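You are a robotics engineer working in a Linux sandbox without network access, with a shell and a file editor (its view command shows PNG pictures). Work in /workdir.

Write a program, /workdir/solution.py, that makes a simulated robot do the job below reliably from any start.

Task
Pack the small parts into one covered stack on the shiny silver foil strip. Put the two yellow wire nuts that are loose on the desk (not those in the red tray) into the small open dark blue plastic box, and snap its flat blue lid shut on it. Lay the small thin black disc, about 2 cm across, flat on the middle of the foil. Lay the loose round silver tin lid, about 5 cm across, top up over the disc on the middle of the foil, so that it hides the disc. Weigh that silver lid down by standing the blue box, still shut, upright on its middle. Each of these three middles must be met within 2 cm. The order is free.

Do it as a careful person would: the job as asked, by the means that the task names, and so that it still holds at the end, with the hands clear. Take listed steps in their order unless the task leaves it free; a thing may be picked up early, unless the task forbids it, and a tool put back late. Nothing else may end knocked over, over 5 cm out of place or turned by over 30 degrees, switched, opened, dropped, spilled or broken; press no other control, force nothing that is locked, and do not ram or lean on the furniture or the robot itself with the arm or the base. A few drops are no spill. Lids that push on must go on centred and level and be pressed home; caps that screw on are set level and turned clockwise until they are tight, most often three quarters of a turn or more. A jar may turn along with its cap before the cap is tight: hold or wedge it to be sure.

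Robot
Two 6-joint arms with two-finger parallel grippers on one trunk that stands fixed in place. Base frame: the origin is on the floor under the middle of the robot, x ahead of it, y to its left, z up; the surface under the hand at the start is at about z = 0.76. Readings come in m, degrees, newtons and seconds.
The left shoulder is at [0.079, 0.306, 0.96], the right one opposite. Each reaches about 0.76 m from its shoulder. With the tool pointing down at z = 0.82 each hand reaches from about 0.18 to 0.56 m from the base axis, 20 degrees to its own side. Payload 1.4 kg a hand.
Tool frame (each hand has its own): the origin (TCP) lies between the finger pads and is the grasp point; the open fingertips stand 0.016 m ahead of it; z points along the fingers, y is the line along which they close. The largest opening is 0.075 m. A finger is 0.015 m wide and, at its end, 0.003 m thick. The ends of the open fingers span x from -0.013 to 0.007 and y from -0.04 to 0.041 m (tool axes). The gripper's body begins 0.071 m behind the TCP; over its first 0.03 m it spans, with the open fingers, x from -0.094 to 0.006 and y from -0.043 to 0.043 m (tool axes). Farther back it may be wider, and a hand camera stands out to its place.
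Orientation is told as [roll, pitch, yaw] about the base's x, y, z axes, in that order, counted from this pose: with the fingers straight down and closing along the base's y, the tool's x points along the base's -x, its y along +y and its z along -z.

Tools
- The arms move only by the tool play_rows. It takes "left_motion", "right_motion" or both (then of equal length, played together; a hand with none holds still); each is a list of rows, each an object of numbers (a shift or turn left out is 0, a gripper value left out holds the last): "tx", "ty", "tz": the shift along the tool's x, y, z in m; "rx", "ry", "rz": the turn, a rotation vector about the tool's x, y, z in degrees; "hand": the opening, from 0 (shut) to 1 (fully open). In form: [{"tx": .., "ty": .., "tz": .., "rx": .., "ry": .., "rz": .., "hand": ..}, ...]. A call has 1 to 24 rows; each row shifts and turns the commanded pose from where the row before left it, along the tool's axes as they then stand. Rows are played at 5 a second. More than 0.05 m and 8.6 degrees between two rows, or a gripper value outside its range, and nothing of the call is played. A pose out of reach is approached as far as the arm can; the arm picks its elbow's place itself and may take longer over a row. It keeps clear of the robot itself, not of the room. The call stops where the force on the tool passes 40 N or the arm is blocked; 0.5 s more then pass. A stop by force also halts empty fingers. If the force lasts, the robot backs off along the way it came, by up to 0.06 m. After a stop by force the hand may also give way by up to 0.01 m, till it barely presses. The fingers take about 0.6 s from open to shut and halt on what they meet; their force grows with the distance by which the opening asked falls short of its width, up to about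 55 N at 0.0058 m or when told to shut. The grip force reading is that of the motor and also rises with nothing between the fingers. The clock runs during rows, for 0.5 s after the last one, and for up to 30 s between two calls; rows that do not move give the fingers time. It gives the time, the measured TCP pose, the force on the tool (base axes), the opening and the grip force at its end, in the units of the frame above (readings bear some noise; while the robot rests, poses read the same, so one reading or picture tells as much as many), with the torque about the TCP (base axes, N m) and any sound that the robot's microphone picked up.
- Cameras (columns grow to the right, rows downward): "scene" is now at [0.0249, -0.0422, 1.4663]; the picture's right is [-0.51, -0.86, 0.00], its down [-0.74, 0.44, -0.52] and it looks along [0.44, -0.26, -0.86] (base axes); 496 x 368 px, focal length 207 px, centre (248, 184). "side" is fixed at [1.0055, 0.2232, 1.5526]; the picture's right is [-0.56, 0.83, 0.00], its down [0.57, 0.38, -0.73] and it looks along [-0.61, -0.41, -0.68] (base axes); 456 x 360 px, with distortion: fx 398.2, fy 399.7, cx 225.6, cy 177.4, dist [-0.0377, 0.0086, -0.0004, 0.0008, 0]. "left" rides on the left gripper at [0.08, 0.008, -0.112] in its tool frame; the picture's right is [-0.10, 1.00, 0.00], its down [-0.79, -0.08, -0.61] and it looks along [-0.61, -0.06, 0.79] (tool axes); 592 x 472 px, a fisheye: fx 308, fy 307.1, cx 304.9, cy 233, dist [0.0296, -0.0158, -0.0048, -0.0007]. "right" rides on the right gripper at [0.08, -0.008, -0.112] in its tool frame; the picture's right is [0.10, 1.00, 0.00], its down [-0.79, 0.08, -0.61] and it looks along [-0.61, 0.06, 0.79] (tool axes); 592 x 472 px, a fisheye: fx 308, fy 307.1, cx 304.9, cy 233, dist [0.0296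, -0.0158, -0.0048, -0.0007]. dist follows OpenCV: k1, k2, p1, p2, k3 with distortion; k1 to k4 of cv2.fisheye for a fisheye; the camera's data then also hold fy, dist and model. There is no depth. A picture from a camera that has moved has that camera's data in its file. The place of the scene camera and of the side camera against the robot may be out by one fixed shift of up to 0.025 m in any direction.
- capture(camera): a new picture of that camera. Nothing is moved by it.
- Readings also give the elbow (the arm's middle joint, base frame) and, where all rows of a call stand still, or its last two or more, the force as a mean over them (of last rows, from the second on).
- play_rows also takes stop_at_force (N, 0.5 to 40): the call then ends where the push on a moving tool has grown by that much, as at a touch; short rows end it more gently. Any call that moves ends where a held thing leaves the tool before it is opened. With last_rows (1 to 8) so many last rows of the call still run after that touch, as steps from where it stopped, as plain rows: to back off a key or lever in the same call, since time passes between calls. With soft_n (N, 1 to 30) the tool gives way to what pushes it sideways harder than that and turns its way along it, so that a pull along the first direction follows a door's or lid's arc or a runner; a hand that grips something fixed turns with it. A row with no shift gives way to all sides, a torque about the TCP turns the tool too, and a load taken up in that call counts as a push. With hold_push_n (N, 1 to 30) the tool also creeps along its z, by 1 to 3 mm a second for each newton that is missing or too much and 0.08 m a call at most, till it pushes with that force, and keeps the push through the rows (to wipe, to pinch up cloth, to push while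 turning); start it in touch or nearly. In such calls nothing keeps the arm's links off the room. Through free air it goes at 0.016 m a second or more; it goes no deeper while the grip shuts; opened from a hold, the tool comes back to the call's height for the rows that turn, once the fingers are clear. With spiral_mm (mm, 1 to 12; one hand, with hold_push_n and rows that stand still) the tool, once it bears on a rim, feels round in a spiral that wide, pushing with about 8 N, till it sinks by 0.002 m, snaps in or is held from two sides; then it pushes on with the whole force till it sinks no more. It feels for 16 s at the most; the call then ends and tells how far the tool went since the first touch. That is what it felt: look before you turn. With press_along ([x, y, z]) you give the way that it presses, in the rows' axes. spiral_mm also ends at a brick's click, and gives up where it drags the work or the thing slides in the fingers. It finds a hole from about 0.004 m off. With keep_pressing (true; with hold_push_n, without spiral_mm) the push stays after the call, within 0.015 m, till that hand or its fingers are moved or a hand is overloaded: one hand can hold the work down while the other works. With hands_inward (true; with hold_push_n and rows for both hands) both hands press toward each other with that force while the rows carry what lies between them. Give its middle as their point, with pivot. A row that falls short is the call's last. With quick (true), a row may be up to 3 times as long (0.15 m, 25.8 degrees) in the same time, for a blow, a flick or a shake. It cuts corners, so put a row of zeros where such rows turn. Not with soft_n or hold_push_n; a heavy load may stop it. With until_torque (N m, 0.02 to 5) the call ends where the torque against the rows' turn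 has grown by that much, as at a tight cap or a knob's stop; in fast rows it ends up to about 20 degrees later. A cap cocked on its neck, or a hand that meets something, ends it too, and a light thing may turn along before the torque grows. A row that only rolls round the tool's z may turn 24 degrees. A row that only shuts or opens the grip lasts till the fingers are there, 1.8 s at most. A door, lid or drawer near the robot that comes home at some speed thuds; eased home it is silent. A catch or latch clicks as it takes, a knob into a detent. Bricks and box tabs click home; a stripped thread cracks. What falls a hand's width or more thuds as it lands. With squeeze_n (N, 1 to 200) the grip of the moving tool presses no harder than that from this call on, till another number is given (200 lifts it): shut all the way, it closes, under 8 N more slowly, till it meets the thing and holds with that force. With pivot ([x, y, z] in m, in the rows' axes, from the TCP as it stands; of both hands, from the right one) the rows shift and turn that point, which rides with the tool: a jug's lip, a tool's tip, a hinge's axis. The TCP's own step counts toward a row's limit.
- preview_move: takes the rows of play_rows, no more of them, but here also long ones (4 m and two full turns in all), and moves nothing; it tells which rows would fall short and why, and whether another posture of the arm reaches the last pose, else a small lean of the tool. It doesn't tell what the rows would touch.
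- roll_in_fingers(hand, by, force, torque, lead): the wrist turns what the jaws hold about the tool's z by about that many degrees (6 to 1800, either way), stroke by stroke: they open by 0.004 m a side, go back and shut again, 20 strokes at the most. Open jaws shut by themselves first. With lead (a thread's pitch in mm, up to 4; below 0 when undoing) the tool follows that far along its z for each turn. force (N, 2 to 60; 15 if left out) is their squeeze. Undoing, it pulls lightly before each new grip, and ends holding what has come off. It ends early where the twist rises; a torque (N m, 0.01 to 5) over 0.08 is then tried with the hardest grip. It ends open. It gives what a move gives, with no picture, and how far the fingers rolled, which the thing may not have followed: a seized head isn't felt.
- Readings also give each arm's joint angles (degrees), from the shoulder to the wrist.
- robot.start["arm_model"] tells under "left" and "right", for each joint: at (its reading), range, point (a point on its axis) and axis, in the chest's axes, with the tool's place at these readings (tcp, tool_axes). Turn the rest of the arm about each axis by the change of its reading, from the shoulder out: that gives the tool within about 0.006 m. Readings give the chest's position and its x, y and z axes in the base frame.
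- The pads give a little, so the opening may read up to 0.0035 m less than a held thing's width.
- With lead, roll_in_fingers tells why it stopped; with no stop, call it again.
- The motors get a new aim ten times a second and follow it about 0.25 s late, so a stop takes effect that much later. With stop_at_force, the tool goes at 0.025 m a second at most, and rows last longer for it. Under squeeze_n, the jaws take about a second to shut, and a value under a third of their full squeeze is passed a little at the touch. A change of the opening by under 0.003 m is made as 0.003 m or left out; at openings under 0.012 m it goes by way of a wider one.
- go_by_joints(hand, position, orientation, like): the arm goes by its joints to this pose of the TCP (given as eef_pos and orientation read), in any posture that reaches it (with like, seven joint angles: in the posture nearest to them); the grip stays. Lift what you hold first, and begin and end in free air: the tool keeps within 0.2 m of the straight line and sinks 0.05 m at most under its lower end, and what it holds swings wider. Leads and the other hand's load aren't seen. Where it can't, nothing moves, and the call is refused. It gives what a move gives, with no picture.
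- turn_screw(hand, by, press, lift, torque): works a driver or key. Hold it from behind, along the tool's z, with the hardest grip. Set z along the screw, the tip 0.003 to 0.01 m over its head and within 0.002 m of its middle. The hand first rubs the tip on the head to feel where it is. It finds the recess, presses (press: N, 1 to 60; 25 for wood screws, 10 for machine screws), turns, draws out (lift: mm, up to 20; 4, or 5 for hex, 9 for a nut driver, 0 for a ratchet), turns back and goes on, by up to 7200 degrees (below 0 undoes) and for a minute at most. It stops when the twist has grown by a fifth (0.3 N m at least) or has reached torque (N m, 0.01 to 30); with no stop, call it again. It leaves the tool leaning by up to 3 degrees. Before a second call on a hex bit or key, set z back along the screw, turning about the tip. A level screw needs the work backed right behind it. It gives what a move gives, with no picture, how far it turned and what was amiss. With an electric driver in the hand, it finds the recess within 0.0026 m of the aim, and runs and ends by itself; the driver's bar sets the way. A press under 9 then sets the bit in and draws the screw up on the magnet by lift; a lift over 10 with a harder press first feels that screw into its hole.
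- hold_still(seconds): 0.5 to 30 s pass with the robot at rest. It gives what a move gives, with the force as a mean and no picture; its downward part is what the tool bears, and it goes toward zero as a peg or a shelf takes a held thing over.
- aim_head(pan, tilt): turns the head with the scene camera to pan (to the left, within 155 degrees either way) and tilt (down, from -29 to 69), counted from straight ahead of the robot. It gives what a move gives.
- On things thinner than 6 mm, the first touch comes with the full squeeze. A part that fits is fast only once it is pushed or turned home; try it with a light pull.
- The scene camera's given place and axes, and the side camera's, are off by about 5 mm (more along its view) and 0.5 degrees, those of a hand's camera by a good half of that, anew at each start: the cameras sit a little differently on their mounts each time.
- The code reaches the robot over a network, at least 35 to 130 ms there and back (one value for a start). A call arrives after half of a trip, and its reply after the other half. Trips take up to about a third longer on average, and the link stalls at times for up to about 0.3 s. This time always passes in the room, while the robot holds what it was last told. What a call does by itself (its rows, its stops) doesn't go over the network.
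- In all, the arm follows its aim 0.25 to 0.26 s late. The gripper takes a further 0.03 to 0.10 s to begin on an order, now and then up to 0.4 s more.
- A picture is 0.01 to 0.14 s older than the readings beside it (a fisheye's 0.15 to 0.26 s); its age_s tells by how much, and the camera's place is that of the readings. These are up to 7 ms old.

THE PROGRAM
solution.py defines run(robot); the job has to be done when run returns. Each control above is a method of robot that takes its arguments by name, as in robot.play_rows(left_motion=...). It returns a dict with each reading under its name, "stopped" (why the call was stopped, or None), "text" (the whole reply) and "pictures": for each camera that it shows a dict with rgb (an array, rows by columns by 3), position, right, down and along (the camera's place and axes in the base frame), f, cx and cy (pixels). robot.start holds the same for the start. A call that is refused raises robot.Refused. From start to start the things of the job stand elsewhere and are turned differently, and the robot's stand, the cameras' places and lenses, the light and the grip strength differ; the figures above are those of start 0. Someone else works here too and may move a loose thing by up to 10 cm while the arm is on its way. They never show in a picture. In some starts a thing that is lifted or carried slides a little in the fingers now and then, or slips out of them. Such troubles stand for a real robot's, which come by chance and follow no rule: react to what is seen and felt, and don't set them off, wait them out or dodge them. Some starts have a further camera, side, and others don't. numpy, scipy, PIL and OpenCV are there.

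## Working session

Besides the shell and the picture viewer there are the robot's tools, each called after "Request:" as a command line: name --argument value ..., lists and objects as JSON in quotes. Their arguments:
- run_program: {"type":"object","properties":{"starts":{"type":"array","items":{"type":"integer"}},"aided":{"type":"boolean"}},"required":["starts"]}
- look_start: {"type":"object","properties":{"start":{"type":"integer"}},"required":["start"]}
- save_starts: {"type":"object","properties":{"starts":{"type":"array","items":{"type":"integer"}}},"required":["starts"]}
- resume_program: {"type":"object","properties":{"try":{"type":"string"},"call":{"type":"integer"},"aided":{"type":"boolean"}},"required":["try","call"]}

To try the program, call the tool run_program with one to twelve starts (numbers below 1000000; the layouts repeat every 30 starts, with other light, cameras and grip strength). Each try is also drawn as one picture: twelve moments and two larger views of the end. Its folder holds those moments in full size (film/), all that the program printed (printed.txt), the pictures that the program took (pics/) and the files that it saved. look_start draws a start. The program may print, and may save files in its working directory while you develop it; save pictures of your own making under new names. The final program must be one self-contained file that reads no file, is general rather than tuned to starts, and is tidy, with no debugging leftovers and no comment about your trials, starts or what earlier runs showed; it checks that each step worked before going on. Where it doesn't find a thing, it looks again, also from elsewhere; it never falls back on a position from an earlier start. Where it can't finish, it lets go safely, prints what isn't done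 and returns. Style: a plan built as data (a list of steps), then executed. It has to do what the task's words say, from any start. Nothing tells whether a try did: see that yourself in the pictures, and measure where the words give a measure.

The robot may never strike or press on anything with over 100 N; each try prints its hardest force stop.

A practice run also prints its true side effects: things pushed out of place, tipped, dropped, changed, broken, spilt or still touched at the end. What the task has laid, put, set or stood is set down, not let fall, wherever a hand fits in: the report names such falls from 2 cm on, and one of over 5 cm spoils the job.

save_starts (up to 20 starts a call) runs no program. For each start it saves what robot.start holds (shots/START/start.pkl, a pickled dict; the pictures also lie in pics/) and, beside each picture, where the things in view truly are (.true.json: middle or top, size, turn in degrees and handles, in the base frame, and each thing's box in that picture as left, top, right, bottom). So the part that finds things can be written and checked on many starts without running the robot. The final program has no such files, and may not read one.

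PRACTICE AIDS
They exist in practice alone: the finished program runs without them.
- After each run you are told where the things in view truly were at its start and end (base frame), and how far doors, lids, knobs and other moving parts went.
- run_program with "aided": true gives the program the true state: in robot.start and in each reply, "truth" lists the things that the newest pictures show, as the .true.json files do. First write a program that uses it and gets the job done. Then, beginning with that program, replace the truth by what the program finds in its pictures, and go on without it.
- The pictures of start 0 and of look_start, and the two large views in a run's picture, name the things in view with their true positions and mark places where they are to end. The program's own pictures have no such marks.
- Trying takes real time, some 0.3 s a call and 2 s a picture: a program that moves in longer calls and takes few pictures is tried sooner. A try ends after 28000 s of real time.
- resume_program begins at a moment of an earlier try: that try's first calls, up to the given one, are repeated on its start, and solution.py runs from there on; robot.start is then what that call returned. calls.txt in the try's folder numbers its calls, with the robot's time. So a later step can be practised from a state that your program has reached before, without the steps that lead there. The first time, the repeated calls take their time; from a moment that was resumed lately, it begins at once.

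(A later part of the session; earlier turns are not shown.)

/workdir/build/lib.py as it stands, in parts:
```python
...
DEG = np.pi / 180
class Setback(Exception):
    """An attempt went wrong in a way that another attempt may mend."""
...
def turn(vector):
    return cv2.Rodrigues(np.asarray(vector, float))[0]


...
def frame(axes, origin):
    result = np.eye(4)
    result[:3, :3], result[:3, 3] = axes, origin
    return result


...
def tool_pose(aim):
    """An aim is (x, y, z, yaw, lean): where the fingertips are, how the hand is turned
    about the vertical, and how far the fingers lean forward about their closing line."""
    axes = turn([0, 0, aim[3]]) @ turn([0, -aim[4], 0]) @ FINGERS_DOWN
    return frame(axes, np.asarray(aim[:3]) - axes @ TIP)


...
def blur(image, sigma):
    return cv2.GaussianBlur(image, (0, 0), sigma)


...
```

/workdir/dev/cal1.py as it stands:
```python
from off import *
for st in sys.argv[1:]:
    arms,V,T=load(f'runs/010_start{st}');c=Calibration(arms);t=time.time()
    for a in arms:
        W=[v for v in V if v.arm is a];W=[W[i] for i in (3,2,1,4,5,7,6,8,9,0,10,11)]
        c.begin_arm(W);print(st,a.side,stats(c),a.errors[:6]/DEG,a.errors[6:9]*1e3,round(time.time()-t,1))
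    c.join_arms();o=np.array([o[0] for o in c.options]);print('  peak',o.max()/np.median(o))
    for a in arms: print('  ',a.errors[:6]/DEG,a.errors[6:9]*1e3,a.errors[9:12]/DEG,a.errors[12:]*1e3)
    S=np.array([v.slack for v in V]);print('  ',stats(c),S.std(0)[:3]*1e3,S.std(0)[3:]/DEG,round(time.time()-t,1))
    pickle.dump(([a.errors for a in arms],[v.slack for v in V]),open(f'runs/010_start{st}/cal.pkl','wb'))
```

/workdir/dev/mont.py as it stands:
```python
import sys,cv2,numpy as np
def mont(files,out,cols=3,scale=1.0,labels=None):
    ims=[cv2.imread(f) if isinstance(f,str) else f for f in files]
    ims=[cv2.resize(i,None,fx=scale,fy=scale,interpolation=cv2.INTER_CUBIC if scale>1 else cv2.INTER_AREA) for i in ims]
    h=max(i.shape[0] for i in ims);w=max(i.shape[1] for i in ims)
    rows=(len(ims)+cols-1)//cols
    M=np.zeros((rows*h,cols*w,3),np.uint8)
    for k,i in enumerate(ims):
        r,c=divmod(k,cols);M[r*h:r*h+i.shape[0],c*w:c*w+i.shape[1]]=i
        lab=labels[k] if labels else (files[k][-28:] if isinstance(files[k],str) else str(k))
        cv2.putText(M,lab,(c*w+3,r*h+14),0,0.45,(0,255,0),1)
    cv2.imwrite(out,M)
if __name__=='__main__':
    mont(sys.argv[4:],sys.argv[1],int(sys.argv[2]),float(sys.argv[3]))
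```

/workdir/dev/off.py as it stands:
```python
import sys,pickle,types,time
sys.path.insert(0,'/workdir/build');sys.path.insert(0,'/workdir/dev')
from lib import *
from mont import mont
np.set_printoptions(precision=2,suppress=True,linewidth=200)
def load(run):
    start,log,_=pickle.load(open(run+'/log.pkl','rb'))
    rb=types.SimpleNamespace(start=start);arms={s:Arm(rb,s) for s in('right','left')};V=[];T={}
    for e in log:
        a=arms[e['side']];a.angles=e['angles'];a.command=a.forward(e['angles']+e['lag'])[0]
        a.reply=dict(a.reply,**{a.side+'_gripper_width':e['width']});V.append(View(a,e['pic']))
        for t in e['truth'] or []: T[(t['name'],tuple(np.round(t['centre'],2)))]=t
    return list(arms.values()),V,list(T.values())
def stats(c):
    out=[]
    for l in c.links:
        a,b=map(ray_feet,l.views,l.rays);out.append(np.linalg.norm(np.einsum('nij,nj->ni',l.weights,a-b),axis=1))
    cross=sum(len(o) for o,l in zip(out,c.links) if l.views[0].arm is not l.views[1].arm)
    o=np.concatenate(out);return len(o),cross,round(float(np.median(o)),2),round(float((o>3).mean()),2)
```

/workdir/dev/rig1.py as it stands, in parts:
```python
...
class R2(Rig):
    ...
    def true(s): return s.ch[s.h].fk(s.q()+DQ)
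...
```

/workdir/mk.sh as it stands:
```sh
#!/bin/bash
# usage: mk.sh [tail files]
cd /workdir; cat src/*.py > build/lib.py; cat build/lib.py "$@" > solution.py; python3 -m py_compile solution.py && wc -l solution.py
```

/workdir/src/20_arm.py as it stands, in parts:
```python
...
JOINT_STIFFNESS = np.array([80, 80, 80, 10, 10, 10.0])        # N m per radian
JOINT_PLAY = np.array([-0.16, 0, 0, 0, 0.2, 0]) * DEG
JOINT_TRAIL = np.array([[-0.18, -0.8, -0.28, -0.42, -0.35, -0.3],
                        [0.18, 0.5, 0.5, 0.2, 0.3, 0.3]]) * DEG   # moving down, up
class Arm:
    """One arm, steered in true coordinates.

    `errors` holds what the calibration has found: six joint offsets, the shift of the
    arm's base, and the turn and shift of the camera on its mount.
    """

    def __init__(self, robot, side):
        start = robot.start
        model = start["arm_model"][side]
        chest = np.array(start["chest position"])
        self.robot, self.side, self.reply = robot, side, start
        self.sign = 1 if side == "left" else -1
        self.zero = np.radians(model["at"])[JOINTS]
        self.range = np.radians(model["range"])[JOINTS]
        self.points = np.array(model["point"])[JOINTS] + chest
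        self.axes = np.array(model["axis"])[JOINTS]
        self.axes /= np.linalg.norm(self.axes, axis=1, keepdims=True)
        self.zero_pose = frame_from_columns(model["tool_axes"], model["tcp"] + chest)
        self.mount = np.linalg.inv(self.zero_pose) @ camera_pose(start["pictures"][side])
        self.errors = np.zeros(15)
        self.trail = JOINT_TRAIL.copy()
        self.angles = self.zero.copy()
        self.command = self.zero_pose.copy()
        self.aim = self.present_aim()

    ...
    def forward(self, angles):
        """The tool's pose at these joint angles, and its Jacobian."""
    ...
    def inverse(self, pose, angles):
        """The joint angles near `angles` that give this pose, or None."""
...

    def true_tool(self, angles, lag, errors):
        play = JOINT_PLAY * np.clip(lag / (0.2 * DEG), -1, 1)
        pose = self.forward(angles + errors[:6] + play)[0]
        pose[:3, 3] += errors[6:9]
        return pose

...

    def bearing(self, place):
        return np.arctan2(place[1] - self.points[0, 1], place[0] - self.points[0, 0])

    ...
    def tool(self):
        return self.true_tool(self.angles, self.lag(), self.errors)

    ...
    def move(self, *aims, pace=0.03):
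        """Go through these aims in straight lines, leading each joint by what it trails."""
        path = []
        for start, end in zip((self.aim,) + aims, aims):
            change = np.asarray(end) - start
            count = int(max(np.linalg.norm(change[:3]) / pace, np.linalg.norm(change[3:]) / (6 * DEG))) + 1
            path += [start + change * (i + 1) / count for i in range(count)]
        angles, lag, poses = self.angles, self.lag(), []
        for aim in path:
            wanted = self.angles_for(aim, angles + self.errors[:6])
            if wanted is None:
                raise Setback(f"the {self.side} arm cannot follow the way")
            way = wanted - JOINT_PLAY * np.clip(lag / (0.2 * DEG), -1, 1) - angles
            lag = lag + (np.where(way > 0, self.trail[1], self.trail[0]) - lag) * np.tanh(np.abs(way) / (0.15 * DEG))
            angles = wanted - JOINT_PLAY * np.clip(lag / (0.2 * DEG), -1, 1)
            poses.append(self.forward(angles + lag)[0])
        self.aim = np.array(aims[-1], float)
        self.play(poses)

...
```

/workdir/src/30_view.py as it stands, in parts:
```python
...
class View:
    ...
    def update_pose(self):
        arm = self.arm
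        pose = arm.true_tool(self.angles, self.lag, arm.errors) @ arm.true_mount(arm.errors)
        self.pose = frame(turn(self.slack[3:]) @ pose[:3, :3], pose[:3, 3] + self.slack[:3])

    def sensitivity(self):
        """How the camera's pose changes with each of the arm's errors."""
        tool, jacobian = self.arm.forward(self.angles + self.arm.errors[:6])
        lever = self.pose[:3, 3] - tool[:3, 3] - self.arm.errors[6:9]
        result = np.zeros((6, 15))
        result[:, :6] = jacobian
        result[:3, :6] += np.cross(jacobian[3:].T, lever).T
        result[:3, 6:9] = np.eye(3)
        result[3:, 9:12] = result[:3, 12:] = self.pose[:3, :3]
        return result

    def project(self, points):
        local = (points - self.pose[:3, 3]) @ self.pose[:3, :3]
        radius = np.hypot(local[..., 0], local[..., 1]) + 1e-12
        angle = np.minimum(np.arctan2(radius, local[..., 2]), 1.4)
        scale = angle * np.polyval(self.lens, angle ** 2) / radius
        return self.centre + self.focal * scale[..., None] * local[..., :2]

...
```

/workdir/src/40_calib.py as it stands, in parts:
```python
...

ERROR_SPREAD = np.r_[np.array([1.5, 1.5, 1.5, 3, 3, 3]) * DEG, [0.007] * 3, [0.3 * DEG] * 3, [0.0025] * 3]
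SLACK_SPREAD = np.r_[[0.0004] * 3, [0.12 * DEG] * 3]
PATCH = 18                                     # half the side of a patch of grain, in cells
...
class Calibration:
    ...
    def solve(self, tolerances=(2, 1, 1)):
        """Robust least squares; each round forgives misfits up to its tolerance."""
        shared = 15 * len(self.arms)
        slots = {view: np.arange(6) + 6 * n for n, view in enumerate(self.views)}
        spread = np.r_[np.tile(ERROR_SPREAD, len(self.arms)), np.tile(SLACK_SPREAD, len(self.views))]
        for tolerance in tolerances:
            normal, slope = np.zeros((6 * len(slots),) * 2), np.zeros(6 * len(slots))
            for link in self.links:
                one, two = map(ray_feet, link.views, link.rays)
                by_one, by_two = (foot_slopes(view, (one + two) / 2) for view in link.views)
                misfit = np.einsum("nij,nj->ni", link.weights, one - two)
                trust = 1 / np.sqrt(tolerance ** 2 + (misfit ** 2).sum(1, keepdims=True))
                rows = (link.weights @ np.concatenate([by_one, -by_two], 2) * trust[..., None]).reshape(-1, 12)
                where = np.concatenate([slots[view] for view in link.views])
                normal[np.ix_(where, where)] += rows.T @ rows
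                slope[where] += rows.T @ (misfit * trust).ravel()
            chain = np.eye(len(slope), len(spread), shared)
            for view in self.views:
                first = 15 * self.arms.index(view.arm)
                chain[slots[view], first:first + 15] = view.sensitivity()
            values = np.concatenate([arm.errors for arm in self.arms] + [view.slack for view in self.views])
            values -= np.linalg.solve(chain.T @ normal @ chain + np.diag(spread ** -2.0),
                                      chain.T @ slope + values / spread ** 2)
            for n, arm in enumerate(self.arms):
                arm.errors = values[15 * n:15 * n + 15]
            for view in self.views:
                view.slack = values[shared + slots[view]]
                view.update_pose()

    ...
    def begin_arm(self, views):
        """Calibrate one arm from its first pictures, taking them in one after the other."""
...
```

```bash
cd /workdir
python3 - <<'E'
s=open('src/20_arm.py').read()
s=s.replace('''JOINT_PLAY = np.array([-0.16, 0, 0, 0, 0.2, 0]) * DEG
''','''JOINT_PLAY = np.array([-0.17, -0.03, 0, -0.02, -0.06, -0.04]) * DEG
JOINT_SAG = np.array([0, 0.9, 0.3, 6.3, 10, 0]) * DEG         # per metre of the hand's lever
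HAND_CENTRE = np.array([-0.04, 0, -0.1])
''')
s=s.replace('''    `errors` holds what the calibration has found: six joint offsets, the shift of the
    arm's base, and the turn and shift of the camera on its mount.
''','''    `errors` holds what the calibration has found: six joint offsets, then the shift and
    turn of the arm's base, then those of the camera on its mount.
''')
s=s.replace("self.errors = np.zeros(15)","self.errors = USUAL_ERRORS.copy()")
s=s.replace('''JOINT_TRAIL =''','''USUAL_ERRORS = np.r_[np.zeros(10), -0.8 * DEG, np.zeros(7)]
JOINT_TRAIL =''')
a=s.index('    def true_tool');b=s.index('    def bearing')
s=s[:a]+'''    def unread(self, angles, lag):
        """By how much the joints truly stand beyond their readings."""
        pose, jacobian = self.forward(angles)
        lever = jacobian[2] + np.cross(jacobian[3:].T, pose[:3, :3] @ HAND_CENTRE)[:, 2]
        return self.errors[:6] + JOINT_PLAY * np.clip(lag / (0.2 * DEG), -1, 1) - JOINT_SAG * lever

    def true_base(self):
        tilt = turn(self.errors[9:12])
        return frame(tilt, self.points[0] - tilt @ self.points[0] + self.errors[6:9])

    def true_mount(self):
        return self.mount @ frame(turn(self.errors[15:]), self.errors[12:15])

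    def true_tool(self, angles, lag):
        return self.true_base() @ self.forward(angles + self.unread(angles, lag))[0]

    def angles_for(self, aim, lag=0.0):
        """The joint readings at which the hand truly stands at this aim, or None."""
        bearing = self.bearing(aim)
        near = np.array([-self.sign * bearing, 0.5, 1.5, 1.0, 1.57, self.sign * (aim[3] - bearing)])
        angles = self.inverse(np.linalg.inv(self.true_base()) @ tool_pose(aim), near)
        return None if angles is None else angles - self.unread(angles - self.errors[:6], lag)

'''+s[b:]
s=s.replace("self.true_tool(self.angles, self.lag(), self.errors)","self.true_tool(self.angles, self.lag())")
a=s.index("            wanted = self.angles_for(aim, angles");b=s.index("            poses.append(self.forward(angles + lag)")
s=s[:a]+'''            wanted = self.angles_for(aim, lag)
            if wanted is None:
                raise Setback(f"the {self.side} arm cannot follow the way")
            way = wanted - angles
            trail = np.where(way > 0, self.trail[1], self.trail[0])
            lag = lag + (trail - lag) * np.tanh(np.abs(way) / (0.15 * DEG))
            angles = self.angles_for(aim, lag)
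'''+s[b:]
open('src/20_arm.py','w').write(s)
s=open('src/30_view.py').read()
s=s.replace("arm.true_tool(self.angles, self.lag, arm.errors) @ arm.true_mount(arm.errors)","arm.true_tool(self.angles, self.lag) @ arm.true_mount()")
a=s.index("        tool, jacobian = self.arm.forward(self.angles");b=s.index("    def project")
s=s[:a]+'''        tool, jacobian = self.arm.forward(self.angles + self.arm.errors[:6])
        jacobian[:3] += np.cross(jacobian[3:].T, tool[:3, :3] @ self.arm.mount[:3, 3]).T
        by_base = np.eye(6)
        by_base[:3, 3:] = np.cross(np.eye(3), self.pose[:3, 3] - self.arm.points[0]).T
        return np.c_[jacobian, by_base, np.kron(np.eye(2), self.pose[:3, :3])]

'''+s[b:]
open('src/30_view.py','w').write(s)
s=open('src/40_calib.py').read()
s=s.replace('''ERROR_SPREAD = np.r_[np.array([1.5, 1.5, 1.5, 3, 3, 3]) * DEG, [0.007] * 3, [0.3 * DEG] * 3, [0.0025] * 3]
SLACK_SPREAD = np.r_[[0.0004] * 3, [0.12 * DEG] * 3]''','''ERROR_SPREAD = np.r_[np.array([1, 0.7, 0.7, 3, 2.5, 3]) * DEG,
                     [0.005] * 3, np.array([0.3, 0.3, 0.1]) * DEG, [0.0025] * 3, [0.3 * DEG] * 3]
SLACK_SPREAD = np.r_[[0.0004] * 3, [0.08 * DEG] * 3]''')
s=s.replace("shared = 15 * len(self.arms)","shared = 18 * len(self.arms)").replace("first = 15 *","first = 18 *").replace("first:first + 15","first:first + 18").replace("values[15 * n:15 * n + 15]","values[18 * n:18 * n + 18] + USUAL_ERRORS")
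s=s.replace("np.concatenate([arm.errors for arm in self.arms] + [view.slack for view in self.views])","np.concatenate([arm.errors - USUAL_ERRORS for arm in self.arms] + [v.slack for v in self.views])")
open('src/40_calib.py','w').write(s)
s=open('dev/cal1.py').read()
s=s.replace("a.errors[9:12]/DEG,a.errors[12:]*1e3","a.errors[9:11]/DEG,a.errors[12:15]*1e3,a.errors[15:]/DEG").replace("c.begin_arm(W);print(st,a.side,stats(c),a.errors[:6]/DEG,a.errors[6:9]*1e3,round(time.time()-t,1))","c.begin_arm(W);print(st,stats(c),end='')")
open('dev/cal1.py','w').write(s)
E
cat >> dev/off.py <<'E'
def loadcal(run):
    arms,V,T=load(run);E,S=pickle.load(open(run+'/cal.pkl','rb'))
    for a,e in zip(arms,E): a.errors=e
    for v,s in zip(V,S): v.slack=s;v.update_pose()
    return arms,V,T
def gam(rgb,g=0.7): return (255*(rgb[...,::-1]/255.)**g).astype('uint8')
E
./mk.sh; python3 dev/cal1.py 0 1 7 21 29 38
cat > dev/fing.py <<'E'
from off import *
ims=[]
for st in (1,21):
  arms,V,T=loadcal(f'runs/010_start{st}')
  for a in arms:
    W=[v for v in V if v.arm is a];m=np.median([v.rgb for v in W],0).astype('uint8');im=cv2.resize(gam(m,0.55),None,fx=3,fy=3,interpolation=cv2.INTER_CUBIC)
    v=W[0];v.pose=a.true_mount()
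    for s in(-1,1):
        P=np.array([[0.004,s*0.0375,0.016],[0.004,s*0.0405,0.016],[-0.009,s*0.0375,0.016],[0.005,s*0.0375,-0.02],[0.005,s*0.0375,-0.055],[-0.085,s*0.0375,-0.06],[0.005,s*0.07,-0.06]])
        for u in v.project(P): cv2.circle(im,tuple((u*3+1).round().astype(int)),3,(0,255,0),-1)
    ims.append(im[3*170:3*400,3*70:3*530])
mont(ims,'view/a.png',2,0.62)
E
python3 dev/fing.py
```

```text
502 solution.py
0 (1706, 0, 0.74, 0.03)0 (3334, 0, 0.69, 0.03)  peak 11.19728
   [-0.34 -0.23  0.57 -0.91  0.26  3.77] [ 1.91  0.21 -1.83] [-0.06 -0.72] [ 0.85 -0.67  1.05] [-0.49 -0.15 -0.12]
   [ 0.49  0.41 -0.09 -2.25  0.76 -1.67] [-1.91 -0.21  1.03] [ 0.   -0.88] [ 0.71 -1.32 -1.16] [-0.16 -0.07 -0.1 ]
   (6541, 2982, 0.57, 0.02) [0.19 0.2  0.2 ] [0.03 0.04 0.05] 10.6
1 (1028, 0, 0.41, 0.01)1 (3851, 0, 0.49, 0.02)  peak 13.224197
   [ 1.64 -0.27  0.17  1.58  2.64 -1.25] [-4.08 -2.54 -3.15] [ 0.   -0.52] [ 0.23 -1.11 -6.19] [ 0.05 -0.16 -0.16]
   [-0.19 -0.3   0.5   5.43 -0.56  4.55] [ 4.08  2.54 -5.93] [-0.36 -0.54] [ 1.96 -1.26 -4.79] [0.2  0.33 0.13]
   (9053, 3720, 0.45, 0.01) [0.18 0.18 0.28] [0.05 0.04 0.06] 13.4
7 (1660, 0, 0.68, 0.06)7 (3030, 0, 0.78, 0.08)  peak 5.822296
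   [ 0.47  0.35 -0.15 -2.77 -1.77 -5.39] [-4.05 -0.18 -0.39] [-0.14 -0.98] [-0.79  2.47 -2.06] [-0.12  0.42  0.27]
   [-1.13 -0.15  0.12  0.93 -0.81 -0.54] [ 4.05  0.18 -0.42] [ 0.26 -0.53] [-1.14  0.53 -3.4 ] [-0.14  0.04  0.08]
   (5944, 2388, 0.63, 0.04) [0.19 0.2  0.23] [0.04 0.04 0.06] 15.5
21 (917, 0, 0.41, 0.0)21 (1486, 0, 0.51, 0.02)  peak 14.004826
   [ 0.62  0.22  0.04 -1.04  0.92  3.3 ] [-2.02  0.57 -2.35] [ 0.09 -0.78] [-0.    2.16  2.9 ] [-0.24 -0.1  -0.04]
   [-0.27  0.63 -0.32  1.12  0.41 -2.16] [ 2.02 -0.57 -1.71] [ 0.03 -0.89] [0.37 3.87 0.59] [-0.56  0.03  0.04]
   (5769, 2613, 0.52, 0.0) [0.26 0.38 0.19] [0.03 0.05 0.09] 12.0
29 (1163, 0, 0.46, 0.02)29 (2783, 0, 0.55, 0.05)  peak 8.717604
   [-0.39  0.25 -0.06  0.16 -1.75 -1.46] [-0.77 -3.71 -2.24] [-0.13 -0.84] [-0.17  2.93 -2.36] [0.01 0.07 0.05]
   [-0.73  0.43 -0.06  0.84 -2.71  1.94] [0.77 3.71 0.06] [ 0.25 -0.83] [ 0.82  1.78 -4.19] [-0.05 -0.38 -0.37]
   (6544, 2795, 0.4, 0.02) [0.26 0.22 0.21] [0.03 0.03 0.06] 12.1
38 (706, 0, 0.88, 0.05)38 (2275, 0, 0.87, 0.09)  peak 9.547505
   [-0.09  0.22  0.6   1.31  3.74 -0.07] [ 1.5   1.46 -5.4 ] [ 0.27 -1.24] [-2.23  0.68  3.3 ] [-0.21 -0.3  -0.14]
   [ 0.61  0.42  0.56 -2.66 -2.16 -3.38] [-1.5  -1.46  2.56] [ 0.29 -1.2 ] [0.85 0.49 0.83] [0.03 0.05 0.03]
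   (5120, 2115, 0.84, 0.03) [0.21 0.19 0.15] [0.03 0.05 0.05] 11.7
```

View /workdir/view/a.png

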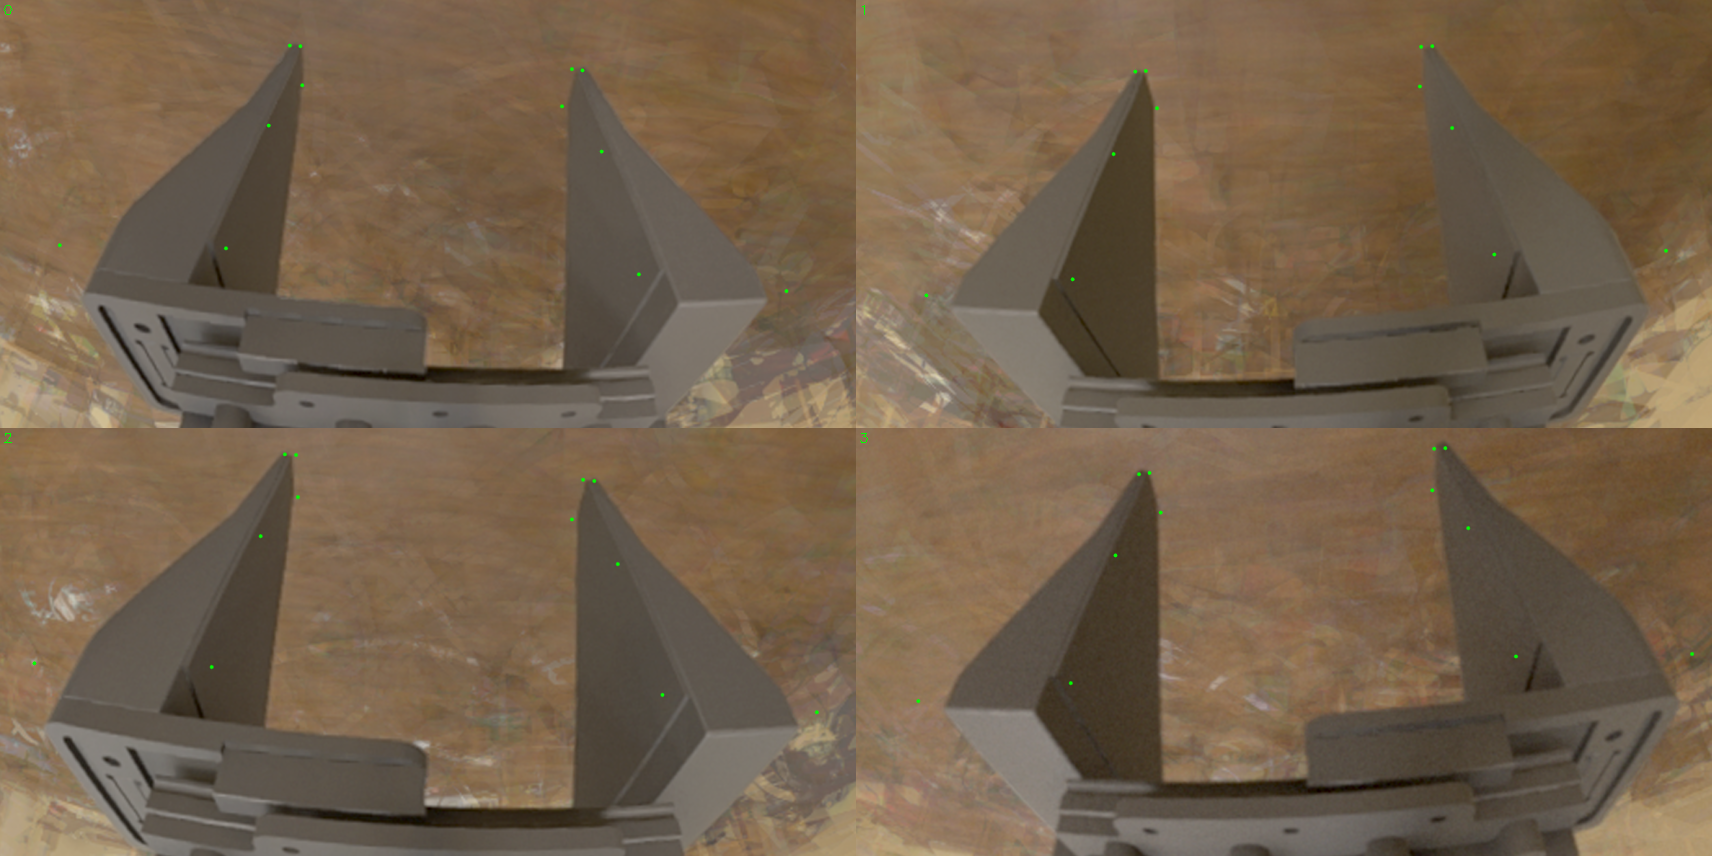

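```bash
cd /workdir
cat > dev/col.py <<'E'
from off import *
import json
rows={}
for s in range(40):
  for cam in('left','right'):
    im=cv2.imread(f'shots/{s}/pics/000_{cam}.png')[...,::-1].astype('float32');b=blur(im,1.0)
    grip=np.median(im[380:440,200:400].reshape(-1,3),0)
    fing=np.median(np.r_[im[290:310,165:190].reshape(-1,3),im[290:310,420:440].reshape(-1,3)],0)
    for t in json.load(open(f'shots/{s}/pics/000_{cam}.true.json'))['things']:
        if t['name'] not in('yellow wire nut','blue pill box','blue pill box lid','lens cap','wide screw tin lid','antistatic bag'): continue
        l,tp,r,bt=t['box'];u,v=int((l+r)/2),int((tp+bt)/2)
        if not(40<u<550 and 10<v<185): continue
        c=np.median(im[v-1:v+2,u-1:u+2].reshape(-1,3),0)
        ring=b[max(0,int(tp)-14):int(bt)+14,max(0,int(l)-14):int(r)+14].copy();ring[min(14,int(tp))-2:-12,12:-12]=np.nan;ring=ring.reshape(-1,3);ring=ring[~np.isnan(ring[:,0])]
        if len(ring)<50: continue
        rows.setdefault(t['name'],[]).append(np.r_[c,np.median(ring,0),grip,fing])
def ch(c): c=c+2;return np.c_[np.log(c[:,0]/c[:,1]),np.log(c[:,0]/c[:,2]),np.log(c[:,1])]
P=lambda a:np.percentile(a,[0,5,50,95,100],axis=0).T.ravel()
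print('cols: R/G pct | R/B pct | logG pct')
for k,R in rows.items():
    R=np.array(R);print(k,len(R));c,w,g,f=[ch(R[:,i:i+3]) for i in(0,3,6,9)]
    print('  abs     ',P(c));print('  vs grip ',P(c-g));print('  vs wood ',P(c-w));print('  wood    ',P(w));print('  woodgrip',P(w-g))
print('grip',P(g));print('fing',P(f))
E
python3 dev/col.py
```

```text
Traceback (most recent call last):
  File "/workdir/dev/col.py", line 11, in <module>
    l,tp,r,bt=t['box'];u,v=int((l+r)/2),int((tp+bt)/2)
              ~^^^^^^^
KeyError: 'box'
```

```bash
cd /workdir
sed -i "s/if t\['name'\] not in(/if 'box' not in t or t['name'] not in(/" dev/col.py; python3 dev/col.py
```

```text
cols: R/G pct | R/B pct | logG pct
yellow wire nut 110
  abs      [0.19 0.23 0.31 0.36 0.41 1.32 1.59 2.31 2.91 4.13 4.17 4.34 4.82 5.11 5.24]
  vs grip  [0.06 0.09 0.16 0.22 0.25 0.95 1.25 2.   2.52 3.7  0.46 0.57 0.96 1.33 1.49]
  vs wood  [-0.25 -0.24 -0.17  0.    0.05  0.44  0.63  1.22  2.2   3.45  0.2   0.35  0.93  1.12  1.44]
  wood     [0.28 0.33 0.46 0.53 0.55 0.56 0.66 1.06 1.39 1.47 3.07 3.52 3.96 4.35 4.55]
  woodgrip [ 0.12  0.17  0.31  0.42  0.46  0.14  0.26  0.71  1.13  1.2  -0.52 -0.29  0.09  0.57  0.73]
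lens cap 65
  abs      [-0.01  0.03  0.14  0.23  0.31  0.06  0.08  0.29  0.47  0.75  2.64  3.09  3.66  4.21  4.53]
  vs grip  [-0.13 -0.12  0.02  0.12  0.17 -0.33 -0.3   0.01  0.22  0.48 -1.25 -0.77 -0.3   0.48  0.52]
  vs wood  [-0.39 -0.35 -0.31 -0.26 -0.19 -1.06 -0.98 -0.74 -0.54 -0.48 -0.55 -0.45 -0.21  0.01  0.08]
  wood     [0.29 0.32 0.45 0.53 0.55 0.58 0.64 1.03 1.36 1.41 3.19 3.42 3.9  4.28 4.59]
  woodgrip [ 0.14  0.2   0.33  0.43  0.47  0.2   0.3   0.77  1.14  1.23 -0.7  -0.45  0.04  0.49  0.6 ]
antistatic bag 68
  abs      [0.03 0.07 0.13 0.21 0.32 0.1  0.14 0.27 0.44 0.69 2.77 3.38 4.6  4.86 4.93]
  vs grip  [-0.05 -0.05 -0.01  0.12  0.23 -0.25 -0.19 -0.06  0.21  0.51 -1.01 -0.41  0.72  1.07  1.17]
  vs wood  [-0.32 -0.31 -0.24 -0.14 -0.06 -0.8  -0.73 -0.54 -0.27 -0.12 -0.81 -0.21  0.62  0.86  0.96]
  wood     [0.1  0.27 0.37 0.44 0.5  0.37 0.5  0.82 1.02 1.07 3.45 3.53 3.98 4.36 4.64]
  woodgrip [ 0.03  0.15  0.23  0.34  0.37 -0.    0.26  0.45  0.77  0.86 -0.43 -0.25  0.13  0.42  0.62]
wide screw tin lid 69
  abs      [-0.03 -0.    0.07  0.12  0.17 -0.03  0.02  0.21  0.3   0.45  4.37  4.58  4.99  5.51  5.55]
  vs grip  [-0.18 -0.17 -0.06  0.02  0.05 -0.45 -0.37 -0.08  0.08  0.15  0.68  0.79  1.06  1.73  1.92]
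  vs wood  [-0.44 -0.42 -0.38 -0.32 -0.26 -1.13 -1.03 -0.83 -0.62 -0.49  0.9   0.94  1.29  1.61  1.73]
  wood     [0.28 0.33 0.45 0.53 0.54 0.53 0.67 1.03 1.32 1.41 3.27 3.43 3.72 4.11 4.34]
  woodgrip [ 0.11  0.19  0.33  0.4   0.42  0.18  0.31  0.76  1.03  1.14 -0.59 -0.41 -0.11  0.28  0.41]
blue pill box lid 67
  abs      [-0.31 -0.3  -0.17 -0.04  0.02 -0.51 -0.43 -0.26 -0.04  0.1   3.87  3.94  4.36  5.05  5.32]
  vs grip  [-0.44 -0.43 -0.27 -0.17 -0.15 -0.9  -0.83 -0.51 -0.34 -0.3   0.08  0.21  0.6   1.12  1.3 ]
  vs wood  [-0.69 -0.66 -0.55 -0.33 -0.29 -1.35 -1.29 -1.03 -0.62 -0.53  0.02  0.04  0.29  0.73  0.78]
  wood     [0.24 0.27 0.36 0.43 0.47 0.53 0.56 0.75 0.93 0.99 3.65 3.77 4.12 4.46 4.61]
  woodgrip [ 0.11  0.15  0.22  0.3   0.36  0.17  0.27  0.43  0.63  0.74 -0.26 -0.01  0.3   0.56  0.67]
blue pill box 56
  abs      [-0.76 -0.57 -0.28 -0.04  0.01 -1.   -0.82 -0.37 -0.03  0.03  1.79  2.08  3.45  4.56  4.76]
  vs grip  [-0.91 -0.68 -0.42 -0.2  -0.16 -1.33 -1.05 -0.65 -0.43 -0.37 -1.87 -1.59 -0.44  0.82  1.01]
  vs wood  [-1.27 -1.06 -0.74 -0.41 -0.38 -2.3  -2.01 -1.39 -0.8  -0.77 -1.44 -1.33 -0.56  0.34  0.48]
  wood     [0.32 0.33 0.41 0.51 0.57 0.72 0.73 0.92 1.29 1.45 3.21 3.39 3.93 4.31 4.61]
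  woodgrip [ 0.17  0.19  0.29  0.42  0.44  0.27  0.32  0.65  1.12  1.24 -0.51 -0.39  0.05  0.55  0.67]
grip [0.05 0.07 0.14 0.2  0.23 0.12 0.18 0.31 0.49 0.55 3.43 3.52 3.87 4.06 4.19]
fing [0.06 0.09 0.17 0.26 0.31 0.19 0.24 0.39 0.67 0.74 3.09 3.17 3.58 3.95 4.08]
```

```bash
cd /workdir
cat > dev/plate.py <<'E'
from off import *
arms,V,T=loadcal('runs/010_start29');ims=[]
for i in (5,7,11,16):
    v=V[i];im=gam(v.rgb,0.55).copy()
    for x,z,c in[(0.155,0.86,(0,255,0)),(0.155,0.84,(255,255,0)),(0.17,0.86,(0,0,255))]:
        for u in v.project(np.array([[x,y,z] for y in np.arange(-.4,.41,.02)])): cv2.circle(im,tuple(u.round().astype(int)),1,c,-1)
    ims.append(im[:400])
st,L=pickle.load(open('runs/008_start2/log.pkl','rb'))
P=[r['pictures']['right']['rgb'] for t,r,c,_ in L if r.get('pictures') and 'right' in r['pictures']]
z=lambda im,u,v,w,k:cv2.resize(gam(im[v:v+int(w*400/592),u:u+w]),(592,400),interpolation=cv2.INTER_CUBIC)
ims+=[z(P[0],430,120,150,0),z(cv2.imread('runs/008_start2/pics/067_right.png')[...,::-1],220,110,200,0)]
mont(ims,'view/a.png',3,0.9)
E
python3 dev/plate.py
```

```text
(no output)
```

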